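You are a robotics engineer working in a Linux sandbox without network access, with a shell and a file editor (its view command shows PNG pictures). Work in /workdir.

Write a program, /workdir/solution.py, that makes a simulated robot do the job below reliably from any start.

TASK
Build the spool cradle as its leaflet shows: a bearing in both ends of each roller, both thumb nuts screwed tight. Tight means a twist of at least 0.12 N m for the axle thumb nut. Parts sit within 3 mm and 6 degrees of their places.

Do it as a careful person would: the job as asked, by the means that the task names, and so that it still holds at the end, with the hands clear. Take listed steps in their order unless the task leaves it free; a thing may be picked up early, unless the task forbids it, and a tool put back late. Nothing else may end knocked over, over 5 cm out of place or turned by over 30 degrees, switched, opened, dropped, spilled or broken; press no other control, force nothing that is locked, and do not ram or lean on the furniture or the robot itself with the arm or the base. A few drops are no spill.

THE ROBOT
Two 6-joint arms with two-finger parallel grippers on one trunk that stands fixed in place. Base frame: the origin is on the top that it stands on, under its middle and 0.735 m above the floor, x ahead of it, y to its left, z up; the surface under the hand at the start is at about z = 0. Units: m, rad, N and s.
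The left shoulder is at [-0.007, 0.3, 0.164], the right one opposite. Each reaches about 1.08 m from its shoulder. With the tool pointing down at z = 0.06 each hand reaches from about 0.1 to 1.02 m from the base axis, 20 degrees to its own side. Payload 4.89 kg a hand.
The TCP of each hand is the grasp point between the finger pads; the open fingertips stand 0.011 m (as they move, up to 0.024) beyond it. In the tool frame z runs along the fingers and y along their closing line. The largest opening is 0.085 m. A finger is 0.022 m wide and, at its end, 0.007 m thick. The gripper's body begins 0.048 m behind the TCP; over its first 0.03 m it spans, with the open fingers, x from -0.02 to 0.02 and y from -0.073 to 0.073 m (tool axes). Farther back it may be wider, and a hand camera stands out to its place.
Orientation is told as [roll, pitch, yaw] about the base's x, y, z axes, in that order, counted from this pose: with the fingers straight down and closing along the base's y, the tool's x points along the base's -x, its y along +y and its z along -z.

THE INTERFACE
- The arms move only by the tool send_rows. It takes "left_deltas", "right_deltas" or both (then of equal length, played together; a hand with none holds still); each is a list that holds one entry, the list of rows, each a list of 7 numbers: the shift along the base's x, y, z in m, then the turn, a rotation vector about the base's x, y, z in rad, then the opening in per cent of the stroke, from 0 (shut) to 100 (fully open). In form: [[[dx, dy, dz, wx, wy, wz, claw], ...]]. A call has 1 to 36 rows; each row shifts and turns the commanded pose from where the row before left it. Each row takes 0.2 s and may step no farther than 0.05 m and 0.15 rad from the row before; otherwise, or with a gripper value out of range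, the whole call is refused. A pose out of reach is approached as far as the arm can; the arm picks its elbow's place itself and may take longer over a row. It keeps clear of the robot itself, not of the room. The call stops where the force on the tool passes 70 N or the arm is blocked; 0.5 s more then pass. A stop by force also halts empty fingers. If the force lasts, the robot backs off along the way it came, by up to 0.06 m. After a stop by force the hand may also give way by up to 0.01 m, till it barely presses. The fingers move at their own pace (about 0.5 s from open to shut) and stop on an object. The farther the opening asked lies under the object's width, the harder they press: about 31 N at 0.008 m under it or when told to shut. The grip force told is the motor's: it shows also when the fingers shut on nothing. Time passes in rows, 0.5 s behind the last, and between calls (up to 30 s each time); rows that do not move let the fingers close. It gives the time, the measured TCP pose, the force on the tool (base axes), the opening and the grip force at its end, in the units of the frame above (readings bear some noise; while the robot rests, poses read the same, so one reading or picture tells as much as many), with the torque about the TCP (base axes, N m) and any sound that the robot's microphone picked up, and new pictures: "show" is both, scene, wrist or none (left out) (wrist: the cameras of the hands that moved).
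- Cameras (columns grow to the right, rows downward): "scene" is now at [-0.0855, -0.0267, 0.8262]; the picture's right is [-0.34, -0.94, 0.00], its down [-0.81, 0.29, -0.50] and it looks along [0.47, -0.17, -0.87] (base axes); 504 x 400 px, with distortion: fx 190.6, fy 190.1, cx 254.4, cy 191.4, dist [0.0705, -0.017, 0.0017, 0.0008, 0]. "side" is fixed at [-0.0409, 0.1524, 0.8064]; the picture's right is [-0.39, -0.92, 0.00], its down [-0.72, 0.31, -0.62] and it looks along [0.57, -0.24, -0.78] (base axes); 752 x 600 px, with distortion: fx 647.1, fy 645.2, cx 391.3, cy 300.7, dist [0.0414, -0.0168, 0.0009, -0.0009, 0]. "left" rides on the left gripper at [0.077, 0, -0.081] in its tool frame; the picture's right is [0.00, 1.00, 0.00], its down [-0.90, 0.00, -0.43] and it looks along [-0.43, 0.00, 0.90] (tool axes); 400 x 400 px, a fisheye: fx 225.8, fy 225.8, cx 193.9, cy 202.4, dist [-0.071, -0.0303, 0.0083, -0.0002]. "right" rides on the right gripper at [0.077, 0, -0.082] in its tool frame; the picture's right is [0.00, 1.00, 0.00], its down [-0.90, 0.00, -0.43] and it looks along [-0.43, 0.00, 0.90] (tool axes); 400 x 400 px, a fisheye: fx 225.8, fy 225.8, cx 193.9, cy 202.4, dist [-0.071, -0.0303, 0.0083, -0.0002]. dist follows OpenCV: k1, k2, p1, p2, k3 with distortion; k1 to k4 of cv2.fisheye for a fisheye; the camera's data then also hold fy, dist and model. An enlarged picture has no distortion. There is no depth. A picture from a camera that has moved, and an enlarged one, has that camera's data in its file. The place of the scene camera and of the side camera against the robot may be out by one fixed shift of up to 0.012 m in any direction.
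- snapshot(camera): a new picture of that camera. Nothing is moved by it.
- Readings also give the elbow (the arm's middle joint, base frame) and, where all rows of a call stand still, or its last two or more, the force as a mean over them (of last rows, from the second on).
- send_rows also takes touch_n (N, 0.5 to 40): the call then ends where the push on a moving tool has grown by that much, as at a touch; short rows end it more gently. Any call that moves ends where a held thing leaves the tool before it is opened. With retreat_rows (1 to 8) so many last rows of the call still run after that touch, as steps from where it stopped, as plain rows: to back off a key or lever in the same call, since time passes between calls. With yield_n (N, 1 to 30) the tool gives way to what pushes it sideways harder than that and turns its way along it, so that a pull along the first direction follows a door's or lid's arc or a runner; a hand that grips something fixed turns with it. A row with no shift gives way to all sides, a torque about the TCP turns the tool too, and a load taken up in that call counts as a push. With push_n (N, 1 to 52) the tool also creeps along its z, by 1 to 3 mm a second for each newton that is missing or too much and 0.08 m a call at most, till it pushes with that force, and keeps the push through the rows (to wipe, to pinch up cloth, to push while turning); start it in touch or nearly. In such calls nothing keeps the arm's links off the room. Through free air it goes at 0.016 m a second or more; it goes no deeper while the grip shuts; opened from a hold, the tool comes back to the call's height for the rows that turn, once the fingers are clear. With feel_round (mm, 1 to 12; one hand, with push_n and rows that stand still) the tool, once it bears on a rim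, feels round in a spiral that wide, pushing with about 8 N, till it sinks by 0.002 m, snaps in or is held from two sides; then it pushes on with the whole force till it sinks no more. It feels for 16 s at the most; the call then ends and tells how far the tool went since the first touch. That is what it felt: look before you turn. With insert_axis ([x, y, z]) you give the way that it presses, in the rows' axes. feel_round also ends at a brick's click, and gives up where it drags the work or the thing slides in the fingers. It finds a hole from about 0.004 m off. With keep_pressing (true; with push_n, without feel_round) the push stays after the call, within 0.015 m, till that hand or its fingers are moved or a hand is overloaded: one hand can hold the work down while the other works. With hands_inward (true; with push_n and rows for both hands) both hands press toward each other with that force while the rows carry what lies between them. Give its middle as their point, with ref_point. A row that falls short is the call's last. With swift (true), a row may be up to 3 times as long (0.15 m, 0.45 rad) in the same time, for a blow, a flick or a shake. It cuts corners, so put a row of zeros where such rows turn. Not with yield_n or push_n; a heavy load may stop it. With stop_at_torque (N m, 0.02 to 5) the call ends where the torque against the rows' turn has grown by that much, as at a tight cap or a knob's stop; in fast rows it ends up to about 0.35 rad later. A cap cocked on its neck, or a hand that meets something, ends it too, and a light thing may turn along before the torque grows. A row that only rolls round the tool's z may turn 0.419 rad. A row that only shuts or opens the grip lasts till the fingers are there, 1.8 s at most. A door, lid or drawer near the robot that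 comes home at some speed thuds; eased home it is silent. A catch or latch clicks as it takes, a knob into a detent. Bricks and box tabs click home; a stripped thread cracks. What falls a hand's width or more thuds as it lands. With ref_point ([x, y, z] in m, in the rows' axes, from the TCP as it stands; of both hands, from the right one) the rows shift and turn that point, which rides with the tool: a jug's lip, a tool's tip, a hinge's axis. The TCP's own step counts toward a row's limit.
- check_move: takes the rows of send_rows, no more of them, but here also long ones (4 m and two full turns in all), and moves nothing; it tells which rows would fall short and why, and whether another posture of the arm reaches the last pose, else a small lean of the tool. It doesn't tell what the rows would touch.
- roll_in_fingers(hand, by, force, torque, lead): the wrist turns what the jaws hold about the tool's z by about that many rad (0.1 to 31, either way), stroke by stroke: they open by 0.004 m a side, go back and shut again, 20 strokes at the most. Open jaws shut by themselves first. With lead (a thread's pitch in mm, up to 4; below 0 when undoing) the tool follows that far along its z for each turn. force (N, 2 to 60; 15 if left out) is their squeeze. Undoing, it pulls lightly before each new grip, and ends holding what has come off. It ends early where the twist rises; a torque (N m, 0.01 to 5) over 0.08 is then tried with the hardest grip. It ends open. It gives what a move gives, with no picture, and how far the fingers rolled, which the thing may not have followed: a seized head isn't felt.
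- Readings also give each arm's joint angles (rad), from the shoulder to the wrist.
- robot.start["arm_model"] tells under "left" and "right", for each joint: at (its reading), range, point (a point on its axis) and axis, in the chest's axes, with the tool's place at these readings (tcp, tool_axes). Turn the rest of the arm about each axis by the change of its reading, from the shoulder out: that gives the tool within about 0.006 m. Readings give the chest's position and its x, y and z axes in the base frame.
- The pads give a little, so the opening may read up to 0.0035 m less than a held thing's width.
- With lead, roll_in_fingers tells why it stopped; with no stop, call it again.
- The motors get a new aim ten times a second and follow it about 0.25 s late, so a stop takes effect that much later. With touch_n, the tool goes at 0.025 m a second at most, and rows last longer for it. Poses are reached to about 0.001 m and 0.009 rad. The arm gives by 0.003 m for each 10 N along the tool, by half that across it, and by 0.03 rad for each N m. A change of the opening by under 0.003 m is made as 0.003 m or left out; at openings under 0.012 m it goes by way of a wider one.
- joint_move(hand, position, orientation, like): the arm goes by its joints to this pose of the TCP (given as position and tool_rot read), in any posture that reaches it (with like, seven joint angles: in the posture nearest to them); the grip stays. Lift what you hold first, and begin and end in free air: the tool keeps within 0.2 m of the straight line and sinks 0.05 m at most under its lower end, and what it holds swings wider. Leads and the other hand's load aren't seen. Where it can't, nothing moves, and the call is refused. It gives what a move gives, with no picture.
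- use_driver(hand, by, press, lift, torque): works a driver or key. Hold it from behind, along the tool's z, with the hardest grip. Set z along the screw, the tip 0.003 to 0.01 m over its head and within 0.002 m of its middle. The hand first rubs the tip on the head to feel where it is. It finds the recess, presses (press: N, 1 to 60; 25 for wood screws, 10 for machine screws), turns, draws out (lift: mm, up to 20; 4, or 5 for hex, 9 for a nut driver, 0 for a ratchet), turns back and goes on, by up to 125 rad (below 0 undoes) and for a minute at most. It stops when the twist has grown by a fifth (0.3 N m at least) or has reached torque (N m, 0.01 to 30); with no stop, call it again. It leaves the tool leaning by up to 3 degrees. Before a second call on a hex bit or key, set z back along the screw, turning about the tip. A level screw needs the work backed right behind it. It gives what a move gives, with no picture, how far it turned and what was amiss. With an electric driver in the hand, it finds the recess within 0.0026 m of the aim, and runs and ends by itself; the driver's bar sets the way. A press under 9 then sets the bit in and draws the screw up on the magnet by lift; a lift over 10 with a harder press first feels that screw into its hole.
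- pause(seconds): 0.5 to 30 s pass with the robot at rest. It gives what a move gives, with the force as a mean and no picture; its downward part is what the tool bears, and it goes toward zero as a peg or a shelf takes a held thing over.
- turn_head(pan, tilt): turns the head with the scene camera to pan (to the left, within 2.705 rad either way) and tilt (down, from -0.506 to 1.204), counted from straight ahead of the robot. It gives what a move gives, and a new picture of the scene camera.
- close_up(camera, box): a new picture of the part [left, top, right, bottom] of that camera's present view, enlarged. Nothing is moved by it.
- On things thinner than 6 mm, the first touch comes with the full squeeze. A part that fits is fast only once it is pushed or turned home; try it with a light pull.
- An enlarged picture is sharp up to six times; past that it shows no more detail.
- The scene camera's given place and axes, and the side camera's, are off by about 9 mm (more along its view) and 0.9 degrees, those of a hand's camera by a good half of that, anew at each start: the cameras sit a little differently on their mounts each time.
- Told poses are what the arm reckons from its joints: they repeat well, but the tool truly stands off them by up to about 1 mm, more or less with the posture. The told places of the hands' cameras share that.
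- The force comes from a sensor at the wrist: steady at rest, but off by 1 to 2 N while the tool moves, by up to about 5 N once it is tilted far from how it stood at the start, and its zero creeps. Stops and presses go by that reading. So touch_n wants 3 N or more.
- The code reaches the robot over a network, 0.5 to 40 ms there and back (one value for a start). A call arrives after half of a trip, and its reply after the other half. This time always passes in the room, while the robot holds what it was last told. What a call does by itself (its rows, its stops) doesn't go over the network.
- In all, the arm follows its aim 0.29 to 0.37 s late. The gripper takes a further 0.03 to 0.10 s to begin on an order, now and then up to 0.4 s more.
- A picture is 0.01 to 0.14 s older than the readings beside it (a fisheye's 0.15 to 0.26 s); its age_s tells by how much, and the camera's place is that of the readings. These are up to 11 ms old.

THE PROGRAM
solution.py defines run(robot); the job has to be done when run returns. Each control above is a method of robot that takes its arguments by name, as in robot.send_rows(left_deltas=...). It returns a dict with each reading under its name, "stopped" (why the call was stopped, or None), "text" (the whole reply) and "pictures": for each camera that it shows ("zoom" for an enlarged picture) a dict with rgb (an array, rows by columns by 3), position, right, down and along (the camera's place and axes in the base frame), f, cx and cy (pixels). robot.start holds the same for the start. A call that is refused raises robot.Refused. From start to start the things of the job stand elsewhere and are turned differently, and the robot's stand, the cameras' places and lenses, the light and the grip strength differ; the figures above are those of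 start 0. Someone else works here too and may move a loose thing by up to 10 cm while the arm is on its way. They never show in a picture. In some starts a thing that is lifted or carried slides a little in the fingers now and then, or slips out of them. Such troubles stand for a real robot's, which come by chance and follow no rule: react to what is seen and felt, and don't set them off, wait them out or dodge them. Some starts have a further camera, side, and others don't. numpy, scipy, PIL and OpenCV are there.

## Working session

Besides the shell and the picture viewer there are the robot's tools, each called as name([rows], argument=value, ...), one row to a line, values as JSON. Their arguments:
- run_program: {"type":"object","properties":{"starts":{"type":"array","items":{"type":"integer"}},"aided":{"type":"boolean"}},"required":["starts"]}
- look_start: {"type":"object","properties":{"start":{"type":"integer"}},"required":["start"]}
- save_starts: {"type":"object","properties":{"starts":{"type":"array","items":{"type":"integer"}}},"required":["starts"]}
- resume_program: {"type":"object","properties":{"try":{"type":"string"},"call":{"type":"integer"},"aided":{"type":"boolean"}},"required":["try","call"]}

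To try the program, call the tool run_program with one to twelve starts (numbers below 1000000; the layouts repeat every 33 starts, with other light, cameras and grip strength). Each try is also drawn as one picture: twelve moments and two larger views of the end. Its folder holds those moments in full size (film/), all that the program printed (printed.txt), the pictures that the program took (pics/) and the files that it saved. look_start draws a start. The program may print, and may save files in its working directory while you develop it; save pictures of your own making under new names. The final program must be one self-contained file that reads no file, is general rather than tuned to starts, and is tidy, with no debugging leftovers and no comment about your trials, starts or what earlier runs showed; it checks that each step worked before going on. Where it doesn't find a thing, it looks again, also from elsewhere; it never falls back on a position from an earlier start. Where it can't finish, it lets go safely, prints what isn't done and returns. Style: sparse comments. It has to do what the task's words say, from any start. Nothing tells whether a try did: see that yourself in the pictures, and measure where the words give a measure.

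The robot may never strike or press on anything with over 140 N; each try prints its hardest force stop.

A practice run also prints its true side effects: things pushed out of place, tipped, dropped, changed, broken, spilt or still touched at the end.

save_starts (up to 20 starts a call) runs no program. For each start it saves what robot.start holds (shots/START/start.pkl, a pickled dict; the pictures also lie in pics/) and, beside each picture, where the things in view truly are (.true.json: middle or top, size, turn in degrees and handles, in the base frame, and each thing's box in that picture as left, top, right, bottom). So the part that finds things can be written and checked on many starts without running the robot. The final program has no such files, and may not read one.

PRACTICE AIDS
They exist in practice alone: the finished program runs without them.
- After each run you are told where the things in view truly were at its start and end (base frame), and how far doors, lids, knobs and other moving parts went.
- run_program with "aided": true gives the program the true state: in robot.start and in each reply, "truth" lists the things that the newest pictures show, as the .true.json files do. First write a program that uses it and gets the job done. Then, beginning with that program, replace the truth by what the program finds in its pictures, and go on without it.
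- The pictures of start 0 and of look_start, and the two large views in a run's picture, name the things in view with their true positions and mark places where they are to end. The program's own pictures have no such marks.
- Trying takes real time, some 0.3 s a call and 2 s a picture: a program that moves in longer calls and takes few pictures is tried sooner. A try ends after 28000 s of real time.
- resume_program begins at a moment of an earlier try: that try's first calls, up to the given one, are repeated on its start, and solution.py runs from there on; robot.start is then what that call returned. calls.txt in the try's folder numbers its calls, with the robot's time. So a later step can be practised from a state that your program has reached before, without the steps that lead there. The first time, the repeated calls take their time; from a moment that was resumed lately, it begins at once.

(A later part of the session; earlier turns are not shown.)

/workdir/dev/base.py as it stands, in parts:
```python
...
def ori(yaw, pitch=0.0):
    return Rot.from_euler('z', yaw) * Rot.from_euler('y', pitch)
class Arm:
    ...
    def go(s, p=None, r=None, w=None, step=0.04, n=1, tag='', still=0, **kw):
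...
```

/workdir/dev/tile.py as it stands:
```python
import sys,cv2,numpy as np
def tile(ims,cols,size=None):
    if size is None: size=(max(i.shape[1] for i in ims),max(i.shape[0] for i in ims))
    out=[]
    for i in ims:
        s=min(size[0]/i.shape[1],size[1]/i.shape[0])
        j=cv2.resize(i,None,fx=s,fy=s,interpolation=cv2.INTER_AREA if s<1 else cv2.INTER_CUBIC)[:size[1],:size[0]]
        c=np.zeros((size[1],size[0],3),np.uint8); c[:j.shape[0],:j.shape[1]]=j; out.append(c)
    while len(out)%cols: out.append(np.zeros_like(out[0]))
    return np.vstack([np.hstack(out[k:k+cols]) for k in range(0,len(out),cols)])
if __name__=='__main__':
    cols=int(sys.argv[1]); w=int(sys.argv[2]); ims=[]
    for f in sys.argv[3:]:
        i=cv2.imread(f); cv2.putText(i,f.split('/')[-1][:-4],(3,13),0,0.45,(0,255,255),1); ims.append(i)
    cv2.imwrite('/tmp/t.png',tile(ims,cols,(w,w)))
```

View /tmp/a.png

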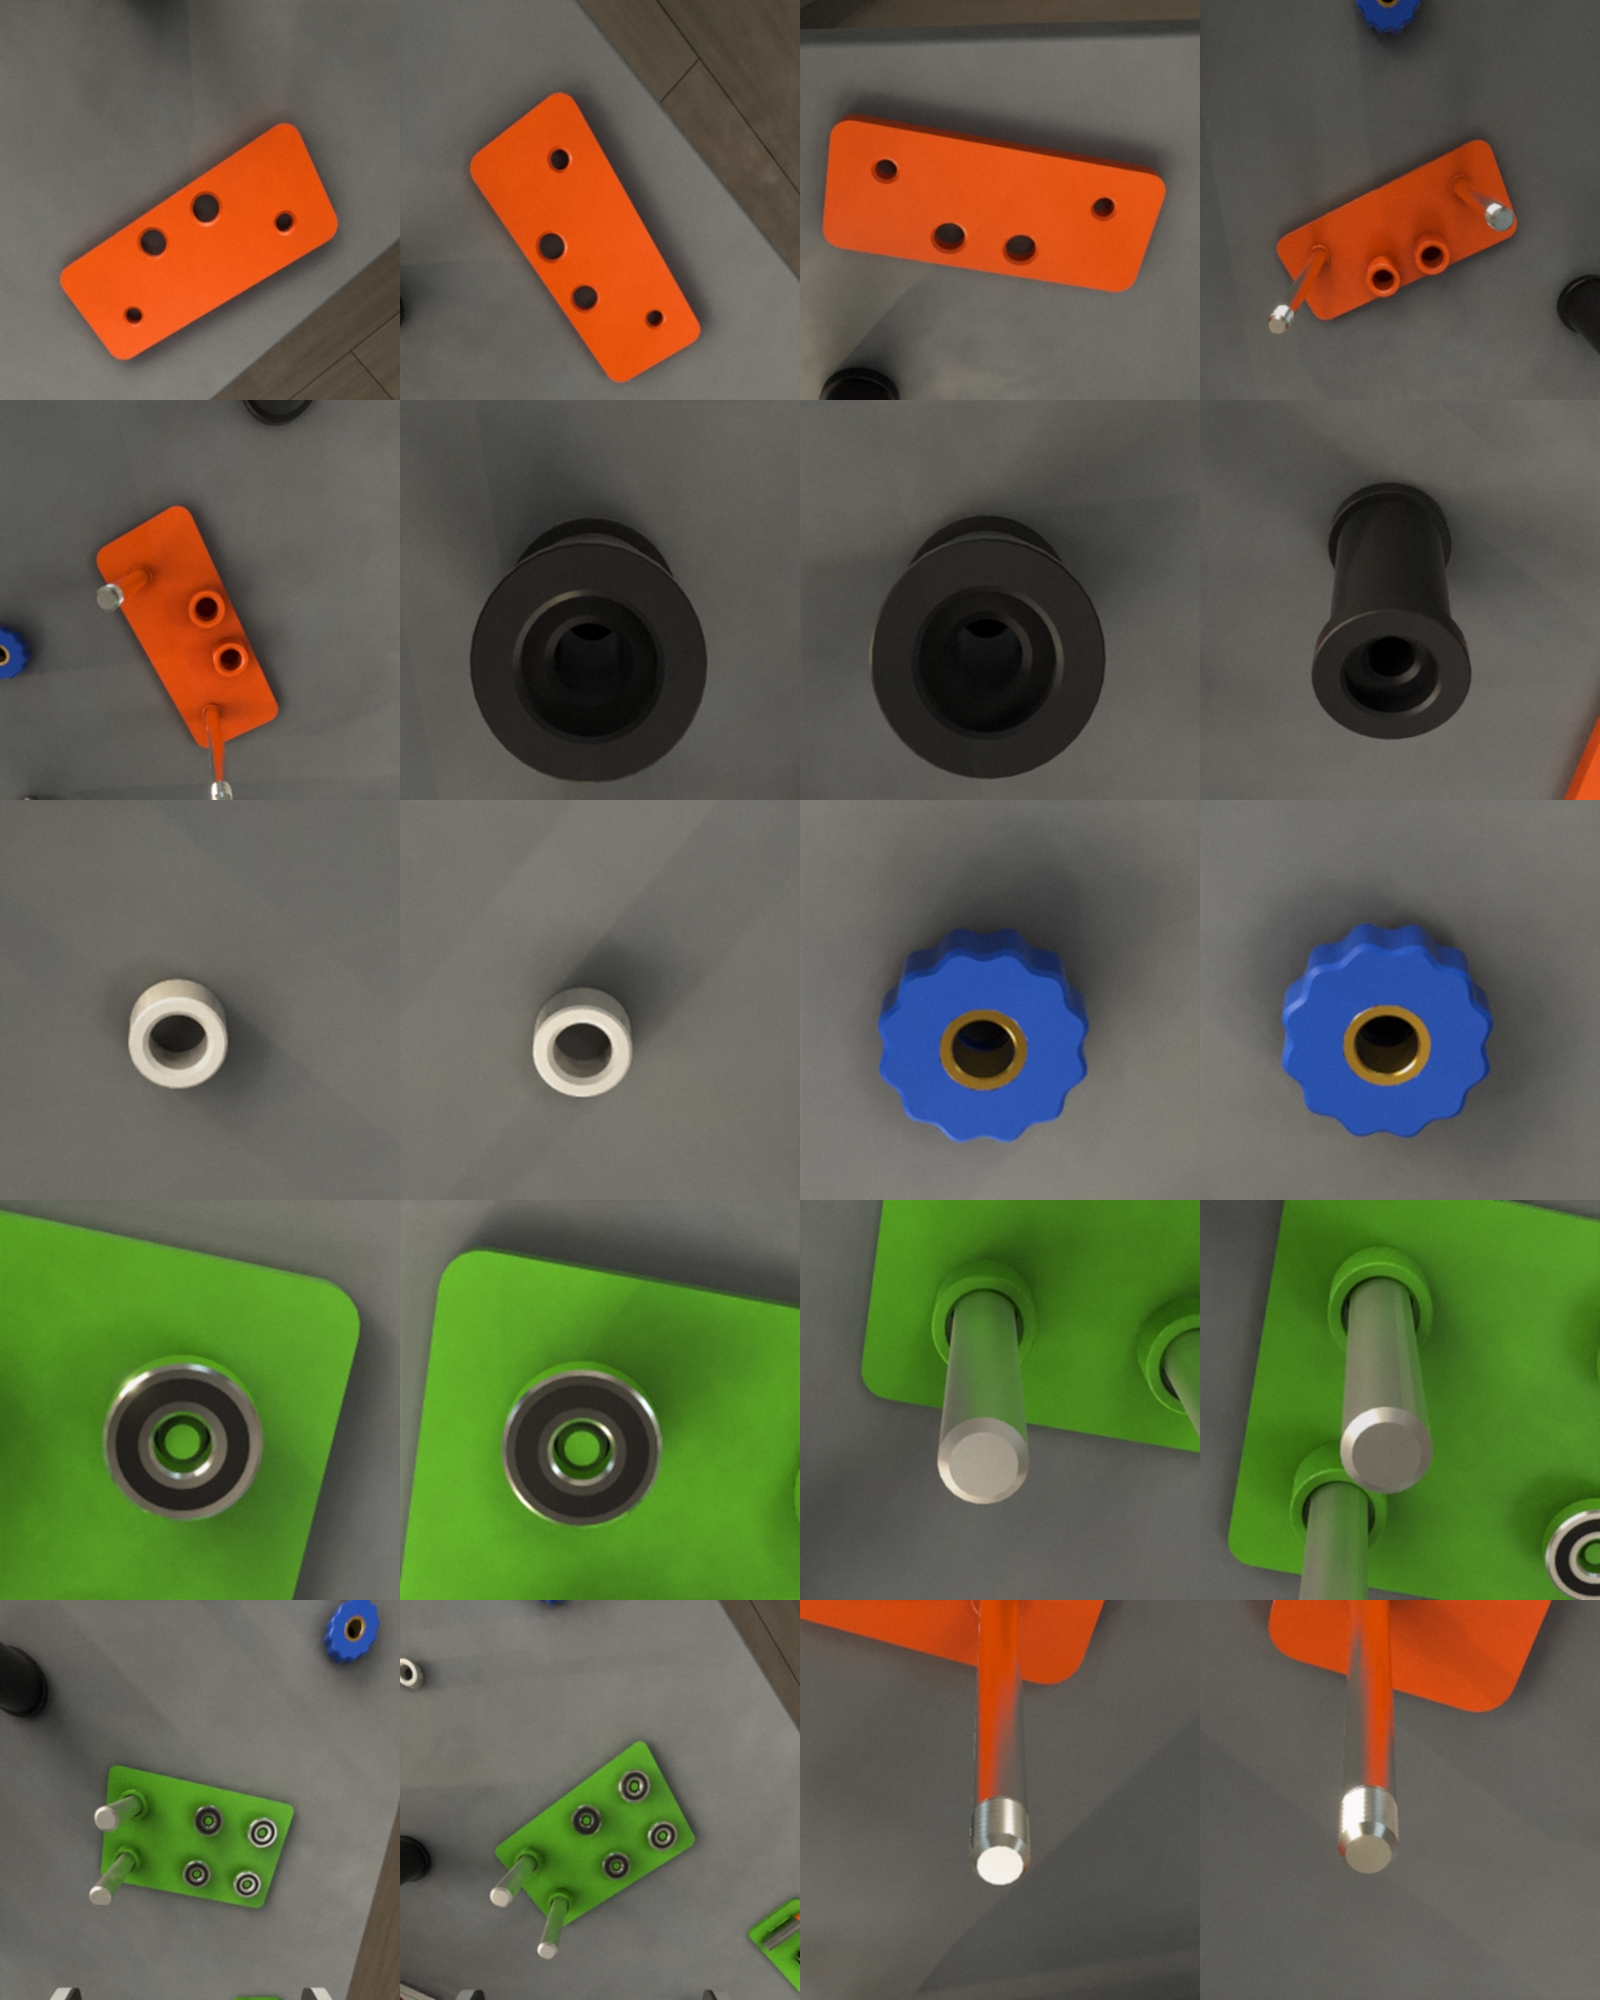

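View /tmp/b.png

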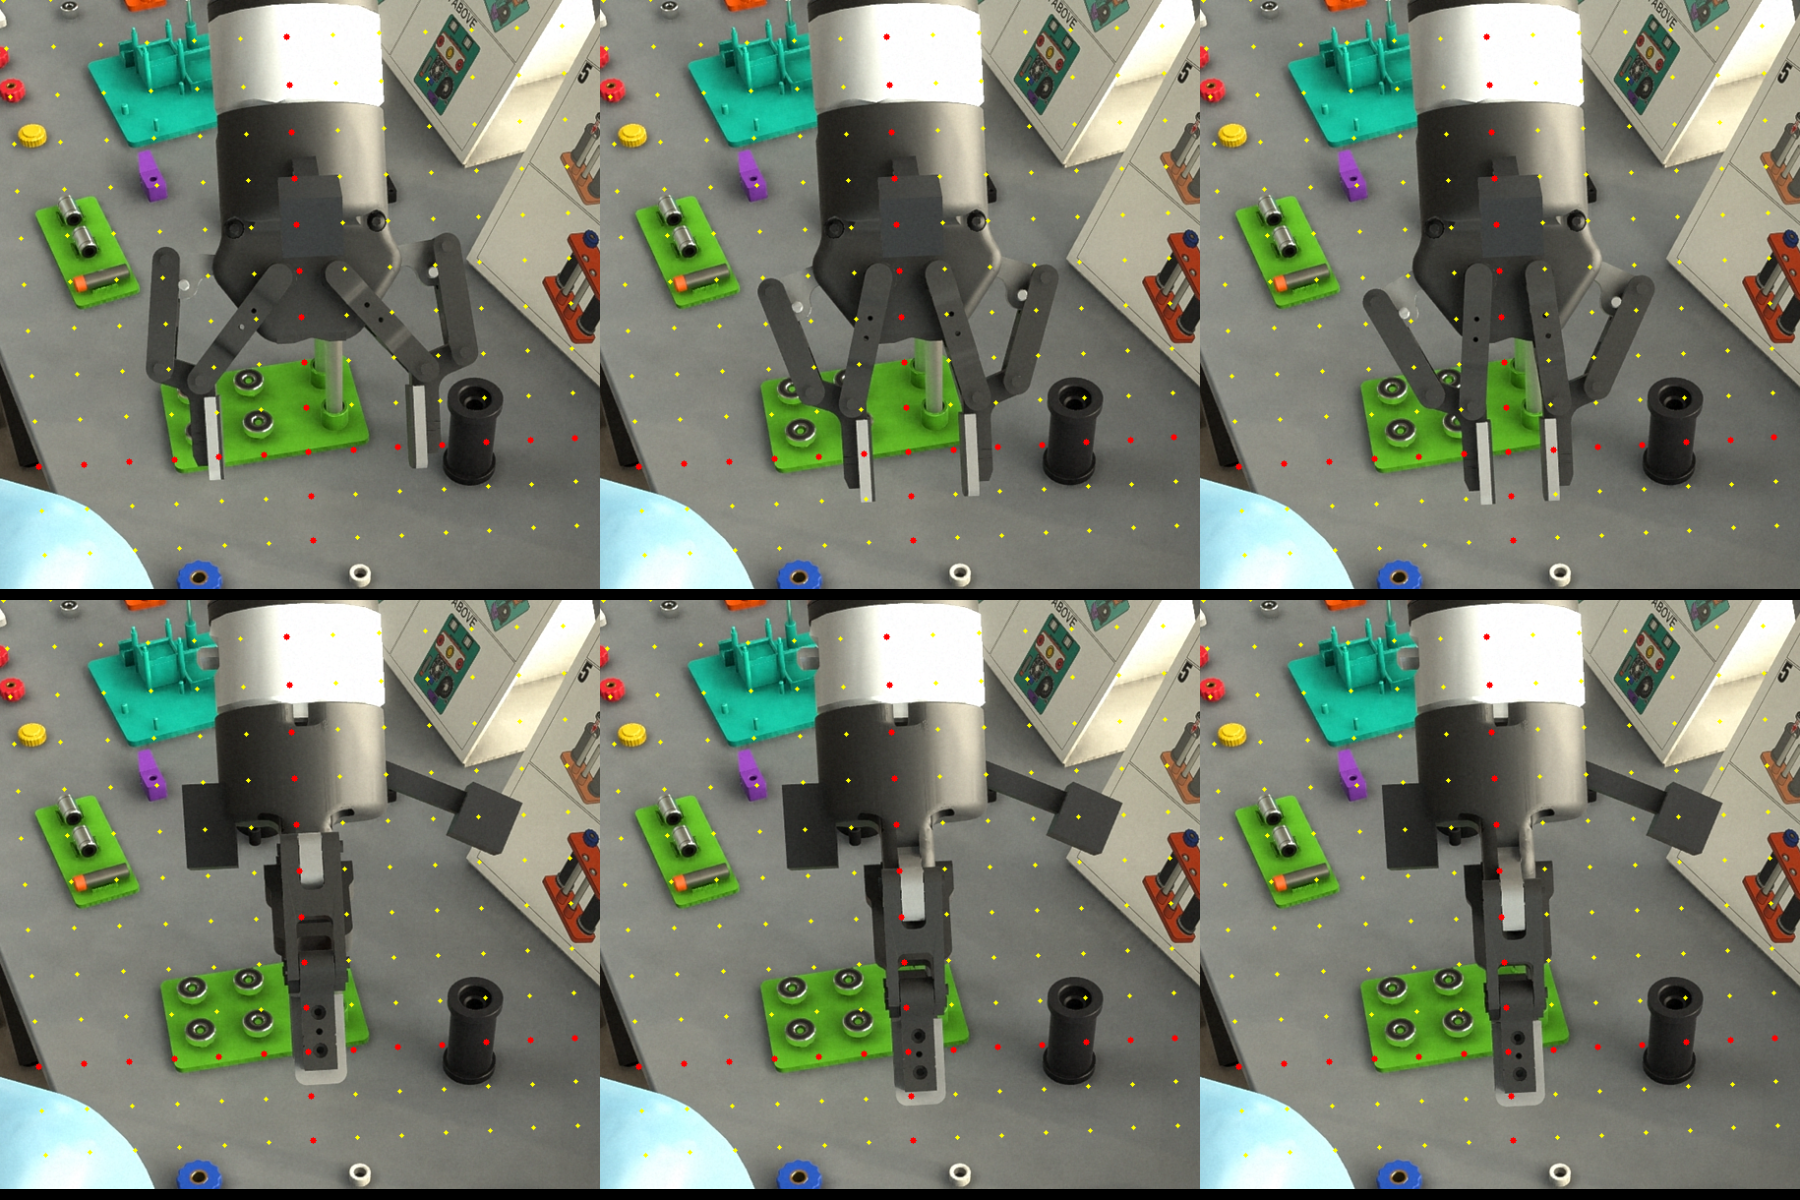

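```bash
cd /workdir; cat > dev/geo.py <<'EOF'
import pickle,sys,cv2,numpy as np
from scipy.spatial.transform import Rotation as Rot
from scipy.optimize import least_squares
from scipy.ndimage import gaussian_filter1d
from tile import tile
np.set_printoptions(precision=3, suppress=True, linewidth=160)
D,G=pickle.load(open('/workdir/runs/005_start0/geo.pkl','rb'))
def campose(p,m):
    A=np.c_[p['right'],p['down'],p['along']]; u,_,v=np.linalg.svd(A); A=u@v
    return A@Rot.from_rotvec(m[3:]).as_matrix(), p['position']+A@m[:3]
def proj(p,m,X):
    R,c=campose(p,m); d=(X-c)@R
    return np.c_[p['cx']+p['f']*d[:,0]/d[:,2],p['cy']+p['f']*d[:,1]/d[:,2]]
def rrect(L,W,r):
    P=[];N=[]
    for sx,sy,a0 in((1,1,0),(-1,1,90),(-1,-1,180),(1,-1,270)):
        for a in np.radians(a0+np.array([15,35,55,75])):
            n=np.array([np.cos(a),np.sin(a)]);P.append(np.array([sx*(L/2-r),sy*(W/2-r)])+r*n);N.append(n)
    for s in(1,-1):
        for t in np.linspace(-1,1,30): P.append([t*(L/2-r),s*W/2]);N.append([0,s])
        for t in np.linspace(-1,1,14): P.append([s*L/2,t*(W/2-r)]);N.append([s,0])
    return np.array(P),np.array(N,float)
def meas(p,m,X,N,reach,chan):
    u=proj(p,m,X); T=np.cross([0,0,1],N); t=proj(p,m,X+1e-4*T)-u; t/=np.linalg.norm(t,axis=1)[:,None]
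    n=np.c_[t[:,1],-t[:,0]]; n*=np.sign(((proj(p,m,X+1e-4*N)-u)*n).sum(1))[:,None]
    s=np.arange(-reach-3,reach+3.1,.5)
    im=p['rgb'].astype(np.float32)
    pr=0
    for k in(-1,0,1):
        q=(u+k*t)[:,None]+n[:,None]*s[None,:,None]
        pr=pr+cv2.remap(im,q[...,0].astype('f4'),q[...,1].astype('f4'),cv2.INTER_LINEAR,borderMode=cv2.BORDER_REPLICATE)/3
    c=chan(pr); g=-gaussian_filter1d(c,2,axis=1,order=1)
    i=g[:,6:-6].argmax(1)+6; k=np.arange(len(i)); a,b,cc=g[k,i-1],g[k,i],g[k,i+1]
    o=s[i]+.25*np.clip((a-cc)/(a-2*b+cc-1e-9),-2,2)
    ok=(b>0.4*np.median(b))&(u>3).all(1)&(u<396).all(1)
    return u+n*o[:,None],n,ok
orange=lambda c:(c[...,0]-c[...,1])/(c[...,0]+c[...,1]+30)
green=lambda c:(c[...,1]-c[...,2])/(c[...,1]+c[...,2]+30)
if __name__=='__main__':
    # x: mount6, cheek xyzyaw, frame xyzyaw, rack xyzyaw, L W r, Lr Wr rr
    x=np.r_[np.zeros(6),.339,.022,0,np.radians(-13),.33,-.197,0,np.radians(162),.648,-.073,0,np.radians(169),.132,.056,.008,.084,.138,.008]
    S=[(d[0],d[1]) for d in D if d[0] in('cheek','frame','rack')]
    def pts(x,name,p,top=None):
        k={'cheek':6,'frame':10,'rack':14}[name]; q=x[k:k+4]
        P,N=rrect(*(x[18:21] if name!='rack' else x[21:24])); R=Rot.from_euler('z',q[3]).as_matrix()
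        X=np.c_[P,0*P[:,0]]@R.T+q[:3]; N=np.c_[N,0*P[:,0]]@R.T
        if top is None: top=((p['position']-X)*N).sum(1)<0
        X[:,2]+=top*(0.008 if name!='rack' else 0.005)
        return X,N,top
    for reach in(25,15,8,4,3,3):
        M=[]
        for name,p in S:
            X,N,top=pts(x,name,p); M.append((top,)+meas(p,x[:6],X,N,reach,orange if name!='rack' else green))
        x0=x.copy()
        def res(x):
            r=[(((proj(p,x[:6],pts(x,name,p,m[0])[0])-m[1])*m[2]).sum(1))[m[3]] for (name,p),m in zip(S,M)]
            res.parts=r
            return np.concatenate(r+[[x[8]/2e-5],(x[18:21]-x0[18:21])/(1e-5 if reach>10 else 1e-2)])
        r=least_squares(res,x,loss='cauchy',f_scale=reach/8,x_scale=1e-3); x=r.x; res(x)
        print(reach,x*1000,np.median(np.abs(r.fun)))
    print([round(float(np.median(np.abs(q))),2) for q in res.parts])
    print(np.degrees(x[[9,13,17]]))
    pickle.dump(x,open('/tmp/x.pkl','wb'))
EOF
cd dev; time python3 geo.py
```

```text
25 [  -0.388   -5.08    -3.283   -0.21    12.282   -2.892  338.479   21.713   -0.    -216.338  329.447 -197.311    0.44  2824.344  647.328  -73.538   -1.965
 2942.524  131.999   56.732   12.278   88.337  142.635   11.03 ] 0.3204233855919903
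15 [   0.377   -6.135   -3.169   -4.277    9.221   -3.674  338.491   21.722   -0.    -217.12   329.436 -197.327    0.512 2824.58   647.33   -73.586   -1.287
 2942.005  131.997   56.735    9.559   88.124  142.22     7.855] 0.20168533226651988
8 [   0.305   -6.046   -3.201   -3.989    9.472   -3.521  338.493   21.722   -0.    -217.172  329.425 -197.333    0.465 2824.545  647.335  -73.6     -1.316
 2941.876  131.988   56.788    9.181   88.158  142.279    7.352] 0.178565911968744
4 [   0.283   -5.939   -3.286   -3.681    9.506   -3.286  338.506   21.73    -0.    -217.307  329.428 -197.339    0.431 2824.311  647.337  -73.595   -1.331
 2941.725  132.056   56.835    9.18    88.19   142.329    7.329] 0.1676294943561698
3 [   0.301   -5.901   -3.317   -3.573    9.401   -3.181  338.511   21.734   -0.    -217.432  329.429 -197.342    0.421 2824.189  647.338  -73.592   -1.35
 2941.599  132.087   56.853    9.192   88.205  142.35     7.339] 0.16362836885599258
3 [   0.298   -5.897   -3.319   -3.559    9.412   -3.181  338.511   21.734   -0.    -217.419  329.429 -197.341    0.42  2824.19   647.338  -73.592   -1.348
 2941.625  132.088   56.854    9.193   88.204  142.351    7.339] 0.16476521559518
[0.14, 0.21, 0.15, 0.1, 0.1, 0.32, 0.14, 0.55, 0.14, 0.24, 0.17, 0.19, 0.14, 0.23, 0.17, 0.1, 0.1, 0.18, 0.14]
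[-12.457 161.814 168.543]
real	0m7.138s
user	0m12.113s
sys	0m0.091s
```

```bash
cd /workdir/dev; cat > /tmp/p.py <<'EOF'
import sys; sys.path.insert(0,'/workdir/dev')
from geo import *
im=D[2][1]['rgb']
print(im[200:222,130].T); print(im[150,210:240].T)
x=pickle.load(open('/tmp/x.pkl','rb')); m=x[:6]
def rect(p,c,yaw,z,half,res):
    n=int(2*half[0]/res),int(2*half[1]/res)
    gx,gy=np.meshgrid((np.arange(n[0])-n[0]/2)*res,-(np.arange(n[1])-n[1]/2)*res)
    X=np.stack([gx,gy,0*gx],-1).reshape(-1,3)@Rot.from_euler('z',yaw).as_matrix().T+[c[0],c[1],z]
    u=proj(p,m,X).reshape(n[1],n[0],2).astype('f4')
    return cv2.remap(p['rgb'][...,::-1].copy(),u[...,0],u[...,1],cv2.INTER_CUBIC).astype('f4')
def grid(im,res):
    im=im.astype('u1').copy();h,w=im.shape[:2]
    for i in range(-80,81,2):
        for j in range(-40,41,2):
            cv2.circle(im,(int(w/2+i*1e-3/res),int(h/2-j*1e-3/res)),1 if i%10==0 and j%10==0 else 0,(255,255,0),-1)
    return im
a=np.mean([rect(D[i][1],x[6:8],x[9],0.008,(.07,.032),1e-4) for i in range(6)],0)
b=np.mean([rect(D[i][1],x[10:12],x[13],0.0244,(.07,.032),1e-4) for i in range(9,15)],0)
cv2.imwrite('/tmp/a.png',np.vstack([grid(a,1e-4),grid(b,1e-4)]))
EOF
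python3 /tmp/p.py
```

```text
[[224 226 225 226 226 225 225 225 224 226 226 225 225 226 228 228 225 224 223 223 225 226]
 [ 78  79  77  78  80  79  78  80  80  82  80  80  78  80  82  82  81  80  76  78  80  80]
 [ 13  12  10  12  12  12  10  12  12  14  13  12  11  13  15  15  14  12  12  11  13  14]]
[[ 62  63  64  65  64  66  68  72  71  74  76  76  77  79  82  85  86  86  91  93  95  98  99 100 103 102 102 103 103 103]
 [ 57  57  57  60  60  62  64  66  67  68  69  71  72  74  77  80  82  83  87  89  91  93  96  97 100  98  98  99  99  99]
 [ 54  55  55  56  54  57  60  64  63  64  66  67  68  69  72  76  77  76  83  84  85  87  89  91  93  94  93  93  93  93]]
```

View /tmp/a.png

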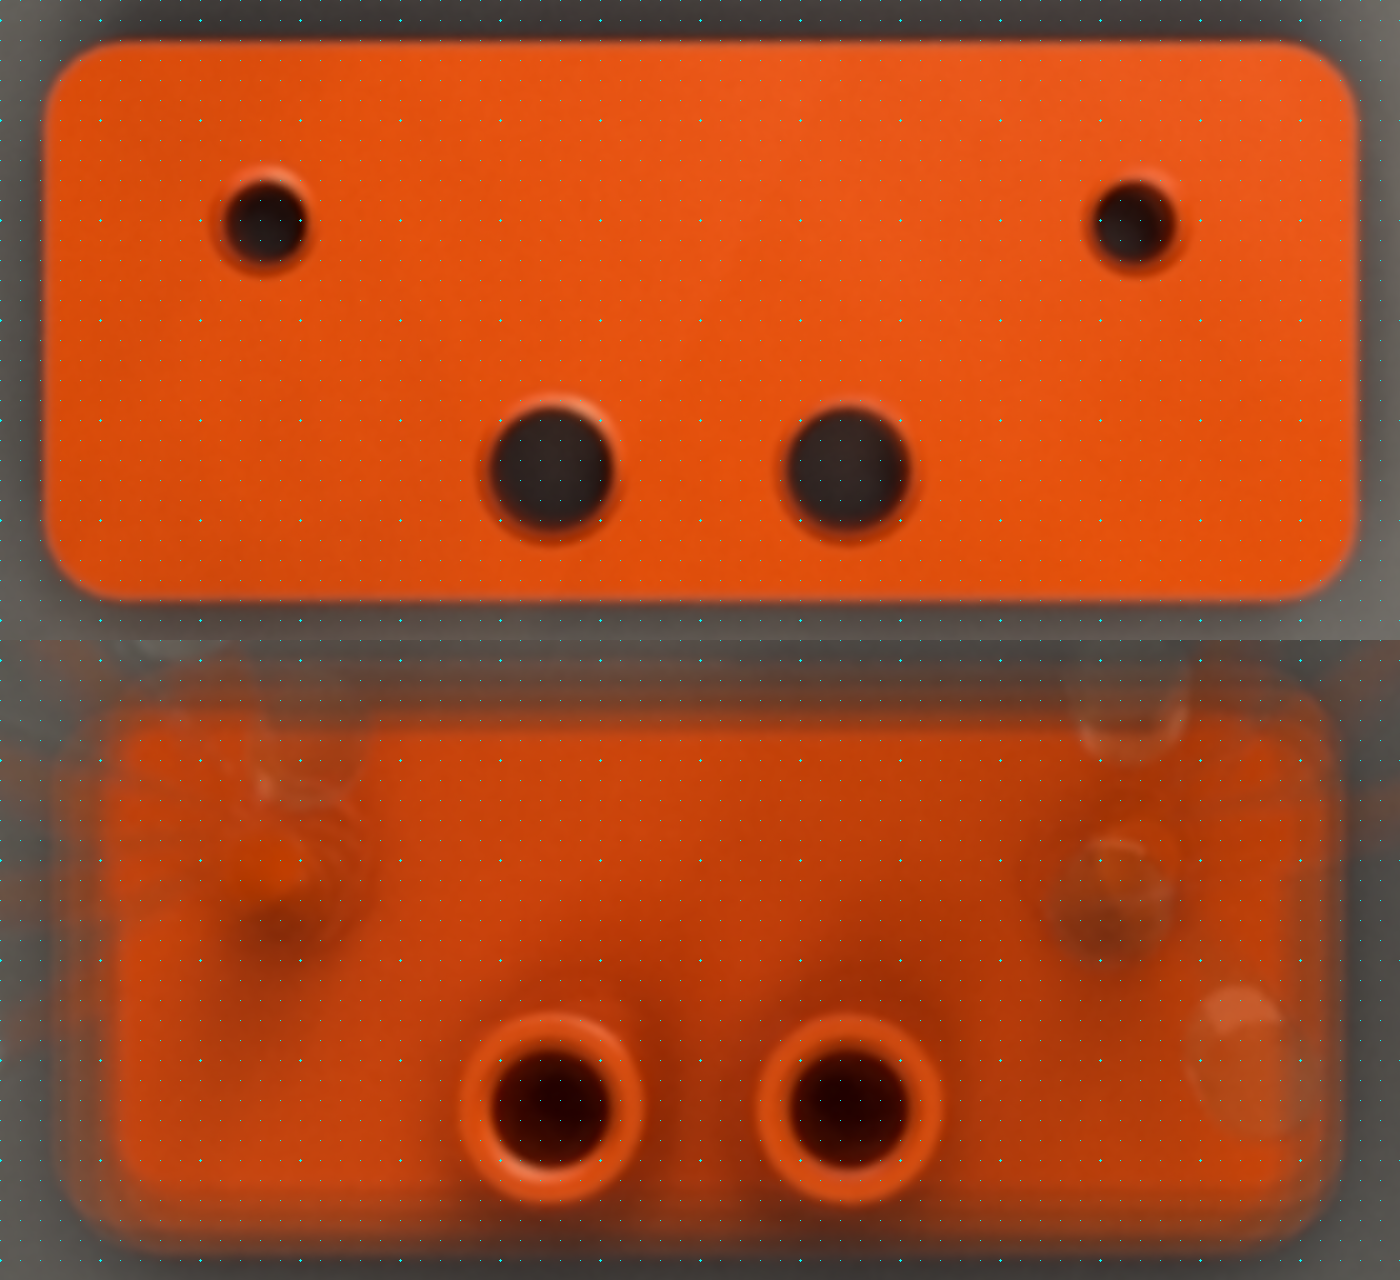

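```bash
cd /workdir/dev; cat > geo2.py <<'EOF'
from geo import *
import geo
x=pickle.load(open('/tmp/x.pkl','rb'))
S=[(d[0],d[1]) for d in D if d[0] in('cheek','frame','rack')]
def pts(x,name,p,top=None):
    k={'cheek':6,'frame':10,'rack':14}[name]; q=x[k:k+4]
    P,N=rrect(*(x[18:21] if name!='rack' else x[21:24])); R=Rot.from_euler('z',q[3]).as_matrix()
    X=np.c_[P,0*P[:,0]]@R.T+q[:3]; N=np.c_[N,0*P[:,0]]@R.T
    if top is None: top=((p['position']-X)*N).sum(1)<0
    X[:,2]+=top*(0.008 if name!='rack' else 0.005)
    return X,N,top
for reach in(3,3,2):
    M=[]
    for name,p in S:
        X,N,top=pts(x,name,p); u,n,ok=meas(p,x[:6],X,N,reach,(lambda c:c[...,0]-c[...,1]) if name!='rack' else (lambda c:c[...,1]-c[...,2]))
        M.append((top,u,n,ok&top))
    def res(x):
        r=[(((proj(p,x[:6],pts(x,name,p,m[0])[0])-m[1])*m[2]).sum(1))[m[3]] for (name,p),m in zip(S,M)]
        res.parts=r
        return np.concatenate(r+[[x[8]/2e-5]])
    r=least_squares(res,x,loss='cauchy',f_scale=.3,x_scale=1e-3); x=r.x; res(x)
    print(reach,x*1000,np.median(np.abs(r.fun)))
print([round(float(np.median(np.abs(q))),2) for q in res.parts])
m=x[:6]
a=np.linspace(0,2*np.pi,48,endpoint=False); U=np.c_[np.cos(a),np.sin(a),0*a]
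def circ(idx,c,r,chan,fixz=False,sel=None):
    y=np.r_[c,r]
    for reach in(8,4,2,2):
        M=[meas(D[i][1],m,y[:3]+y[3]*U,U,reach,chan) for i in idx]
        if sel: M=[(u,n,ok&sel(((D[i][1]['position']-y[:3]-y[3]*U)*U).sum(1))) for i,(u,n,ok) in zip(idx,M)]
        f=lambda y:np.concatenate([(((proj(D[i][1],m,y[:3]+y[3]*U)-q[0])*q[1]).sum(1))[q[2]] for i,q in zip(idx,M)]+[[(y[2]-c[2])*(1e5 if fixz else 1)]])
        r=least_squares(f,y,loss='cauchy',f_scale=.4,x_scale=1e-3); y=r.x
    return y,np.median(np.abs(r.fun))
def loc(k,P): return Rot.from_euler('z',x[k+3]).apply(P)+x[k:k+3]
def inv(k,P): return Rot.from_euler('z',-x[k+3]).apply(P-x[k:k+3])
for P,r in(([.0436,.01,.007],.0043),([-.0436,.01,.007],.0043),([.015,-.015,.007],.0063),([-.015,-.015,.007],.0063)):
    y,e=circ(range(9),loc(6,P),r,lambda c:-c[...,0],sel=lambda s:s>0); print('cheek',inv(6,y[:3])*1e3,y[3]*1e3,e)
for P in([.015,-.015,.023],[-.015,-.015,.023]):
    y,e=circ(range(9,15),loc(10,P),.0062,lambda c:-c[...,0]); print('socket',inv(10,y[:3])*1e3,y[3]*1e3,e)
    y,e=circ(range(9,15),loc(10,P),.0093,lambda c:c[...,0],sel=lambda s:s<0); print('socket out',inv(10,y[:3])*1e3,y[3]*1e3,e)
for P in([.021,-.048,.018],[-.021,-.048,.018],[.021,-.006,.018],[-.021,-.006,.018]):
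    y,e=circ(range(26,30),loc(14,P),.011,lambda c:c[...,2]-c[...,1],sel=lambda s:s<0); print('bearing',inv(14,y[:3])*1e3,y[3]*1e3,e)
for P in([.021,.049,.096],[-.021,.049,.096]):
    y,e=circ(range(26,30),loc(14,P),.006,lambda c:c[...,2],sel=lambda s:s<0); print('bar',inv(14,y[:3])*1e3,y[3]*1e3,e)
lum=lambda c:c.mean(-1)
y,e=circ([15,16,17],[.272,-.082,.072],.019,lambda c:-lum(c),sel=lambda s:s<0); print('roller',y*1e3,e)
y,e=circ([18,19],[.483,-.078,.008],.006,lum,sel=lambda s:s<0); print('spacer',y*1e3,e)
y,e=circ([20,21],[.517,.023,.014],.006,lambda c:c[...,0]-c[...,2]); print('nut brass',y*1e3,e)
y,e=circ([22,23],[.637,-.021,.018],.0094,lambda c:-lum(c)); print('seal out',y*1e3,e)
y,e=circ([22,23],[.637,-.021,.018],.006,lum); print('seal in',y*1e3,e)
y,e=circ([24,25],[.618,-.117,.096],.006,lambda c:c[...,2],sel=lambda s:s<0); print('bar',y*1e3,e)
y,e=circ([30,31],loc(10,[-.0436,.01,.11]),.003,lum); print('axle',inv(10,y[:3])*1e3,y[3]*1e3,e)
pickle.dump(x,open('/tmp/x2.pkl','wb'))
EOF
time python3 geo2.py
```

```text
3 [   0.007   -4.629   -3.724    0.988   10.34    -2.027  338.489   21.629   -0.    -218.553  329.442 -197.332   -0.149 2823.304  647.263  -73.68    -1.324
 2941.459  131.812   56.16     8.544   88.195  142.304    6.664] 0.09635325111820128
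3 [   0.007   -4.598   -3.742    1.094   10.335   -2.012  338.488   21.63    -0.    -218.56   329.441 -197.332   -0.158 2823.296  647.262  -73.68    -1.341
 2941.396  131.825   56.165    8.518   88.204  142.329    6.64 ] 0.09370576055679246
2 [   0.005   -4.602   -3.741    1.079   10.343   -2.005  338.488   21.629   -0.    -218.563  329.442 -197.332   -0.158 2823.293  647.263  -73.68    -1.339
 2941.386  131.823   56.164    8.518   88.201  142.324    6.636] 0.092969830488551
[0.06, 0.1, 0.05, 0.05, 0.07, 0.22, 0.08, 0.5, 0.08, 0.15, 0.09, 0.14, 0.05, 0.16, 0.07, 0.08, 0.07, 0.2, 0.16]
cheek [43.895  9.822  6.437] 4.202375129235259 0.13824503252507692
cheek [-43.906   9.832   6.627] 4.187573671312797 0.08835657725067911
cheek [ 14.964 -15.091   6.301] 6.26817242987766 0.08109288105524123
cheek [-14.99  -15.064   6.44 ] 6.254000090318956 0.1183456956532932
socket [ 14.913 -14.835  24.561] 5.985473192739769 0.1066546900591908
socket out [ 14.911 -14.887  25.816] 9.31387821846752 0.18355567396154654
socket [-14.958 -14.828  24.584] 5.956600920002404 0.09701110984319733
socket out [-14.87  -14.745  25.436] 9.387322168414316 0.2490462087044167
bearing [ 20.955 -49.067  17.801] 11.037783811344353 0.14811881923693715
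bearing [-21.135 -49.134  17.018] 11.155700462161121 0.08456566144276612
bearing [21.244 -6.938 16.149] 11.004163212616042 0.15907131052750403
bearing [-21.246  -7.043  16.606] 11.009724121674767 0.15119584198798658
bar [21.244 49.641 94.848] 5.657829716536803 0.21056122003168423
bar [-20.699  49.735  95.256] 5.4181425075082075 0.25368103494439564
roller [271.501 -82.023  71.676  18.853] 0.36831600136898957
spacer [482.555 -78.928   7.021   6.983] 0.09072575234959979
nut brass [516.684  23.05   13.993   6.032] 0.44148953164711147
seal out [636.5   -21.237  17.701   9.137] 0.24416505950244827
seal in [636.497 -21.228  17.751   6.057] 0.22549928185042947
bar [ 617.323 -117.379   94.187    6.009] 0.24577792078864097
axle [-44.      9.854 109.74 ] 2.983311246158548 0.5241010634816532
real	0m4.305s
user	0m6.663s
sys	0m0.068s
```

```bash
cd /workdir; cat > dev/e3.py <<'EOF'
def run(robot):
    L = Arm(robot, 'left')
    def e(tag): print('>>', tag, (L.pos-L.p)*1000, (Rot.from_euler('xyz', L.last['left_tool_rot'])*L.r.inv()).as_rotvec()*1000)
    L.rep = lambda tag='': None
    L.go([0.4, -0.1, 0.2], ori(0)); e('go')
    L.go(still=3); e('still'); L.go(still=10); e('still')
    for ax in range(3):
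        for s in (1, -1):
            for i in range(6):
                L.go(L.p+np.eye(3)[ax]*0.0002*s); e('step %d %d'%(ax,s))
    for k in range(3):
        L.go([0.3, 0.0, 0.25], ori(-1)); e('a')
        L.go([0.4, -0.1, 0.2], ori(0)); e('b')
    for k in range(2):
        L.go([0.3, 0.0, 0.25], ori(-1), still=3); e('a')
        L.go([0.4, -0.1, 0.2], ori(0), still=3); e('b')
    for k in range(8):
        L.go(L.p-[0,0,0.002]); e('down')
    L.go(L.p-[0,0,0.02], step=0.002); e('down slow')
    L.go(L.p-[0,0,0.02], step=0.002, touch_n=4); e('down slow')
    for k in range(5):
        L.go(r=Rot.from_euler('x',0.002)*L.r); e('roll')
    for k in range(5):
        L.go(r=Rot.from_euler('y',0.002)*L.r); e('pitch')
    for k in range(5):
        L.go(r=Rot.from_euler('z',0.002)*L.r); e('yaw')
EOF
cat dev/base.py dev/e3.py > solution.py
```

```text
(no output)
```

run_program(starts=[0], aided=true)

```text
start 0: the program ran to its end; ended at 86 s after 74 calls; force stops 0; side effects: none; picture: runs/006_start0/film.png
truly, at the start (base frame, m): cradle frame middle [0.33, -0.197, 0.055], turned 162.0 degrees; sealed roller bearing middle [0.678, -0.029, 0.015], turned 169.0 degrees; sealed roller bearing middle [0.637, -0.021, 0.015], turned 169.0 degrees; sealed roller bearing middle [0.67, -0.07, 0.015], turned 169.0 degrees; sealed roller bearing middle [0.629, -0.062, 0.015], turned 169.0 degrees; flanged roller middle [0.272, -0.082, 0.036], turned -114.0 degrees; axle spacer middle [0.483, -0.078, 0.004], turned 151.0 degrees; brace bar middle [0.659, -0.125, 0.051], turned 169.0 degrees; flanged roller middle [0.544, -0.19, 0.036], turned 123.0 degrees; axle spacer middle [0.187, -0.104, 0.004], turned 37.0 degrees; brace bar middle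 [0.618, -0.117, 0.051], turned 169.0 degrees; cradle cheek middle [0.339, 0.022, 0.004], turned -13.0 degrees; axle thumb nut middle [0.517, 0.023, 0.007], turned -107.0 degrees; axle thumb nut middle [0.255, -0.28, 0.007], turned 3.0 degrees; spool cradle leaflet middle [0.546, -0.414, 0.133], turned -170.0 degrees; bearing rack middle [0.648, -0.073, 0.011], turned 169.0 degrees
truly, at the end (base frame, m): cradle frame middle [0.33, -0.197, 0.055], turned 162.0 degrees; sealed roller bearing middle [0.678, -0.029, 0.015], turned 169.0 degrees; sealed roller bearing middle [0.637, -0.021, 0.015], turned 169.0 degrees; sealed roller bearing middle [0.67, -0.07, 0.015], turned 169.0 degrees; sealed roller bearing middle [0.629, -0.062, 0.015], turned 169.0 degrees; flanged roller middle [0.272, -0.082, 0.036], turned -114.0 degrees; axle spacer middle [0.483, -0.078, 0.004], turned 151.0 degrees; brace bar middle [0.659, -0.125, 0.051], turned 169.0 degrees; flanged roller middle [0.544, -0.19, 0.036], turned 123.0 degrees; axle spacer middle [0.187, -0.104, 0.004], turned 37.0 degrees; brace bar middle [0.618, -0.117, 0.051], turned 169.0 degrees; cradle cheek middle [0.339, 0.022, 0.004], turned -13.0 degrees; axle thumb nut middle [0.517, 0.023, 0.007], turned -107.0 degrees; axle thumb nut middle [0.255, -0.28, 0.007], turned 3.0 degrees; spool cradle leaflet middle [0.546, -0.414, 0.133], turned -170.0 degrees; bearing rack middle [0.648, -0.073, 0.011], turned 169.0 degrees
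ep 1 1 [-0.1 -0.1 -0.2] [0. 0. 0.]
>> step 1 1 [-0.1 -0.3 -0.2] [0. 0. 0.]
>> step 1 -1 [-0.1 -0.1 -0.2] [0. 0. 0.]
>> step 1 -1 [-0.1  0.1 -0.2] [0. 0. 0.]
>> step 1 -1 [-0.1  0.3 -0.2] [0. 0. 0.]
>> step 1 -1 [-0.2 -0.2 -0.3] [0. 0. 0.]
>> step 1 -1 [-0.2  0.  -0.3] [0. 0. 0.]
>> step 1 -1 [-0.2  0.1 -0.3] [0. 0. 0.]
>> step 2 1 [-0.2  0.1 -0.5] [0. 0. 0.]
>> step 2 1 [-0.3  0.1  0.2] [0. 0. 0.]
>> step 2 1 [-0.3  0.1 -0. ] [0. 0. 0.]
>> step 2 1 [-0.3  0.1 -0.2] [0. 0. 0.]
>> step 2 1 [-0.3  0.1 -0.4] [0. 0. 0.]
>> step 2 1 [-0.3  0.1 -0.6] [0. 0. 0.]
>> step 2 -1 [-0.3  0.1 -0.4] [0. 0. 0.]
>> step 2 -1 [-0.3  0.1 -0.2] [0. 0. 0.]
>> step 2 -1 [-0.3  0.1 -0. ] [0. 0. 0.]
>> step 2 -1 [-0.3  0.1  0.2] [0. 0. 0.]
>> step 2 -1 [-0.3  0.1  0.4] [0. 0. 0.]
>> step 2 -1 [-0.1  0.1 -0.3] [0. 0. 0.]
>> a [-0.1  0.6  0.1] [ 1.0291 -5.2859  4.005 ]
>> b [ 0.1  0.3 -0.2] [-0.002  2.     2.   ]
>> a [ 0.  -0.2 -0.5] [-1.0806  1.6829  0.    ]
>> b [ 0.1 -0.5 -0.2] [ 2.002 -1.998  2.002]
>> a [-0.3  0.6 -0.6] [ 1.0823 -1.6819  2.    ]
>> b [-0.2  0.7 -0.2] [-0.004  4.     2.   ]
>> a [-0.1 -0.  -0.5] [-2.2891 -3.8419 -1.996 ]
>> b [ 0.   0.4 -0.1] [ 2.006  2.996 -4.003]
>> a [-0.2  0.1  0. ] [ 2.7015 -4.2074  0.    ]
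>> b [-0.2 -0.1 -0.3] [ 1.995 -5.002 -1.995]
>> down [-0.1 -0.1  0.1] [ 1.995 -5.002 -1.995]
>> down [-0.1 -0.1 -0.2] [ 1.995 -5.002 -1.995]
>> down [-0.2  0.  -0.1] [ 1.995 -5.002 -1.995]
>> down [-0.1  0.  -0.2] [ 1.995 -5.002 -1.995]
>> down [-0.1 -0.1 -0.3] [ 1.995 -5.002 -1.995]
>> down [ 0.   0.  -0.4] [ 1.995 -5.002 -1.995]
>> down [-0.2 -0.2 -0.2] [ 1.995 -5.002 -1.995]
>> down [-0.1  0.   0. ] [ 1.995 -5.002 -1.995]
>> down slow [ 0.   0.  -0.1] [ 1.995 -5.002 -1.995]
>> down slow [ 0.2 -0.2  0.2] [ 1.995 -5.002 -1.995]
>> roll [ 0.2 -0.2  0.4] [-0.005 -5.    -2.   ]
>> roll [ 0.2 -0.2  0.4] [-2.005 -4.998 -2.005]
>> roll [ 0.3 -0.3  0.3] [-0.997   3.001  -1.9985]
>> roll [ 0.3 -0.3  0.3] [-2.998  2.003 -1.997]
>> roll [ 0.3 -0.3  0.3] [-4.998  2.005 -1.995]
>> pitch [ 0.3 -0.3  0.4] [-5.     0.005 -1.99 ]
>> pitch [ 0.3 -0.3  0.3] [-5.002 -1.995 -1.985]
>> pitch [ 0.3 -0.3  0.3] [-5.004 -3.995 -1.98 ]
>> pitch [ 0.3 -0.3  0.4] [-5.0059 -5.995  -1.975 ]
>> pitch [ 0.4 -0.3  0.3] [-0.9999  0.001  -1.99  ]
>> yaw [ 0.4 -0.3  0.3] [-1.   -0.   -3.99]
>> yaw [ 0.4 -0.3  0.3] [-0.9999 -0.0055  3.01  ]
>> yaw [ 0.4 -0.3  0.3] [-0.9999 -0.0065  1.01  ]
>> yaw [ 0.4 -0.3  0.3] [-0.9999 -0.0075 -0.99  ]
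>> yaw [ 0.4 -0.3  0.3] [-0.9999 -0.0085 -2.99  ]
```

```bash
cd /workdir; cat $(ls -d runs/*/ | tail -1)printed.txt | head -50
```

```text
>> go [-0.2 -0.1 -0.1] [4. 0. 0.]
>> still [-0.2 -0.1 -0.2] [0. 0. 0.]
>> still [-0.2 -0.1 -0.2] [0. 0. 0.]
>> step 0 1 [-0.4 -0.1 -0.2] [0. 0. 0.]
>> step 0 1 [ 0.5 -0.2 -0.1] [0. 2. 0.]
>> step 0 1 [ 0.3 -0.3 -0.1] [0. 0. 0.]
>> step 0 1 [ 0.1 -0.3 -0.1] [0. 0. 0.]
>> step 0 1 [-0.1 -0.3 -0.1] [0. 0. 0.]
>> step 0 1 [-0.3 -0.3 -0.1] [0. 0. 0.]
>> step 0 -1 [-0.1 -0.3 -0.1] [0. 0. 0.]
>> step 0 -1 [ 0.1 -0.3 -0.1] [0. 0. 0.]
>> step 0 -1 [ 0.3 -0.3 -0.1] [0. 0. 0.]
>> step 0 -1 [ 0.5 -0.3 -0.1] [0. 0. 0.]
>> step 0 -1 [ 0.7 -0.3 -0.1] [0. 0. 0.]
>> step 0 -1 [-0.3  0.1 -0.1] [0. 0. 0.]
>> step 1 1 [-0.3  0.  -0.1] [0. 0. 0.]
>> step 1 1 [-0.3 -0.3 -0.1] [0. 0. 0.]
>> step 1 1 [-0.3 -0.5 -0.1] [0. 0. 0.]
>> step 1 1 [-0.1  0.1 -0.2] [0. 0. 0.]
>> step 1 1 [-0.1 -0.1 -0.2] [0. 0. 0.]
>> step 1 1 [-0.1 -0.3 -0.2] [0. 0. 0.]
>> step 1 -1 [-0.1 -0.1 -0.2] [0. 0. 0.]
>> step 1 -1 [-0.1  0.1 -0.2] [0. 0. 0.]
>> step 1 -1 [-0.1  0.3 -0.2] [0. 0. 0.]
>> step 1 -1 [-0.2 -0.2 -0.3] [0. 0. 0.]
>> step 1 -1 [-0.2  0.  -0.3] [0. 0. 0.]
>> step 1 -1 [-0.2  0.1 -0.3] [0. 0. 0.]
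>> step 2 1 [-0.2  0.1 -0.5] [0. 0. 0.]
>> step 2 1 [-0.3  0.1  0.2] [0. 0. 0.]
>> step 2 1 [-0.3  0.1 -0. ] [0. 0. 0.]
>> step 2 1 [-0.3  0.1 -0.2] [0. 0. 0.]
>> step 2 1 [-0.3  0.1 -0.4] [0. 0. 0.]
>> step 2 1 [-0.3  0.1 -0.6] [0. 0. 0.]
>> step 2 -1 [-0.3  0.1 -0.4] [0. 0. 0.]
>> step 2 -1 [-0.3  0.1 -0.2] [0. 0. 0.]
>> step 2 -1 [-0.3  0.1 -0. ] [0. 0. 0.]
>> step 2 -1 [-0.3  0.1  0.2] [0. 0. 0.]
>> step 2 -1 [-0.3  0.1  0.4] [0. 0. 0.]
>> step 2 -1 [-0.1  0.1 -0.3] [0. 0. 0.]
>> a [-0.1  0.6  0.1] [ 1.0291 -5.2859  4.005 ]
>> b [ 0.1  0.3 -0.2] [-0.002  2.     2.   ]
>> a [ 0.  -0.2 -0.5] [-1.0806  1.6829  0.    ]
>> b [ 0.1 -0.5 -0.2] [ 2.002 -1.998  2.002]
>> a [-0.3  0.6 -0.6] [ 1.0823 -1.6819  2.    ]
>> b [-0.2  0.7 -0.2] [-0.004  4.     2.   ]
>> a [-0.1 -0.  -0.5] [-2.2891 -3.8419 -1.996 ]
>> b [ 0.   0.4 -0.1] [ 2.006  2.996 -4.003]
>> a [-0.2  0.1  0. ] [ 2.7015 -4.2074  0.    ]
>> b [-0.2 -0.1 -0.3] [ 1.995 -5.002 -1.995]
>> down [-0.1 -0.1  0.1] [ 1.995 -5.002 -1.995]
```

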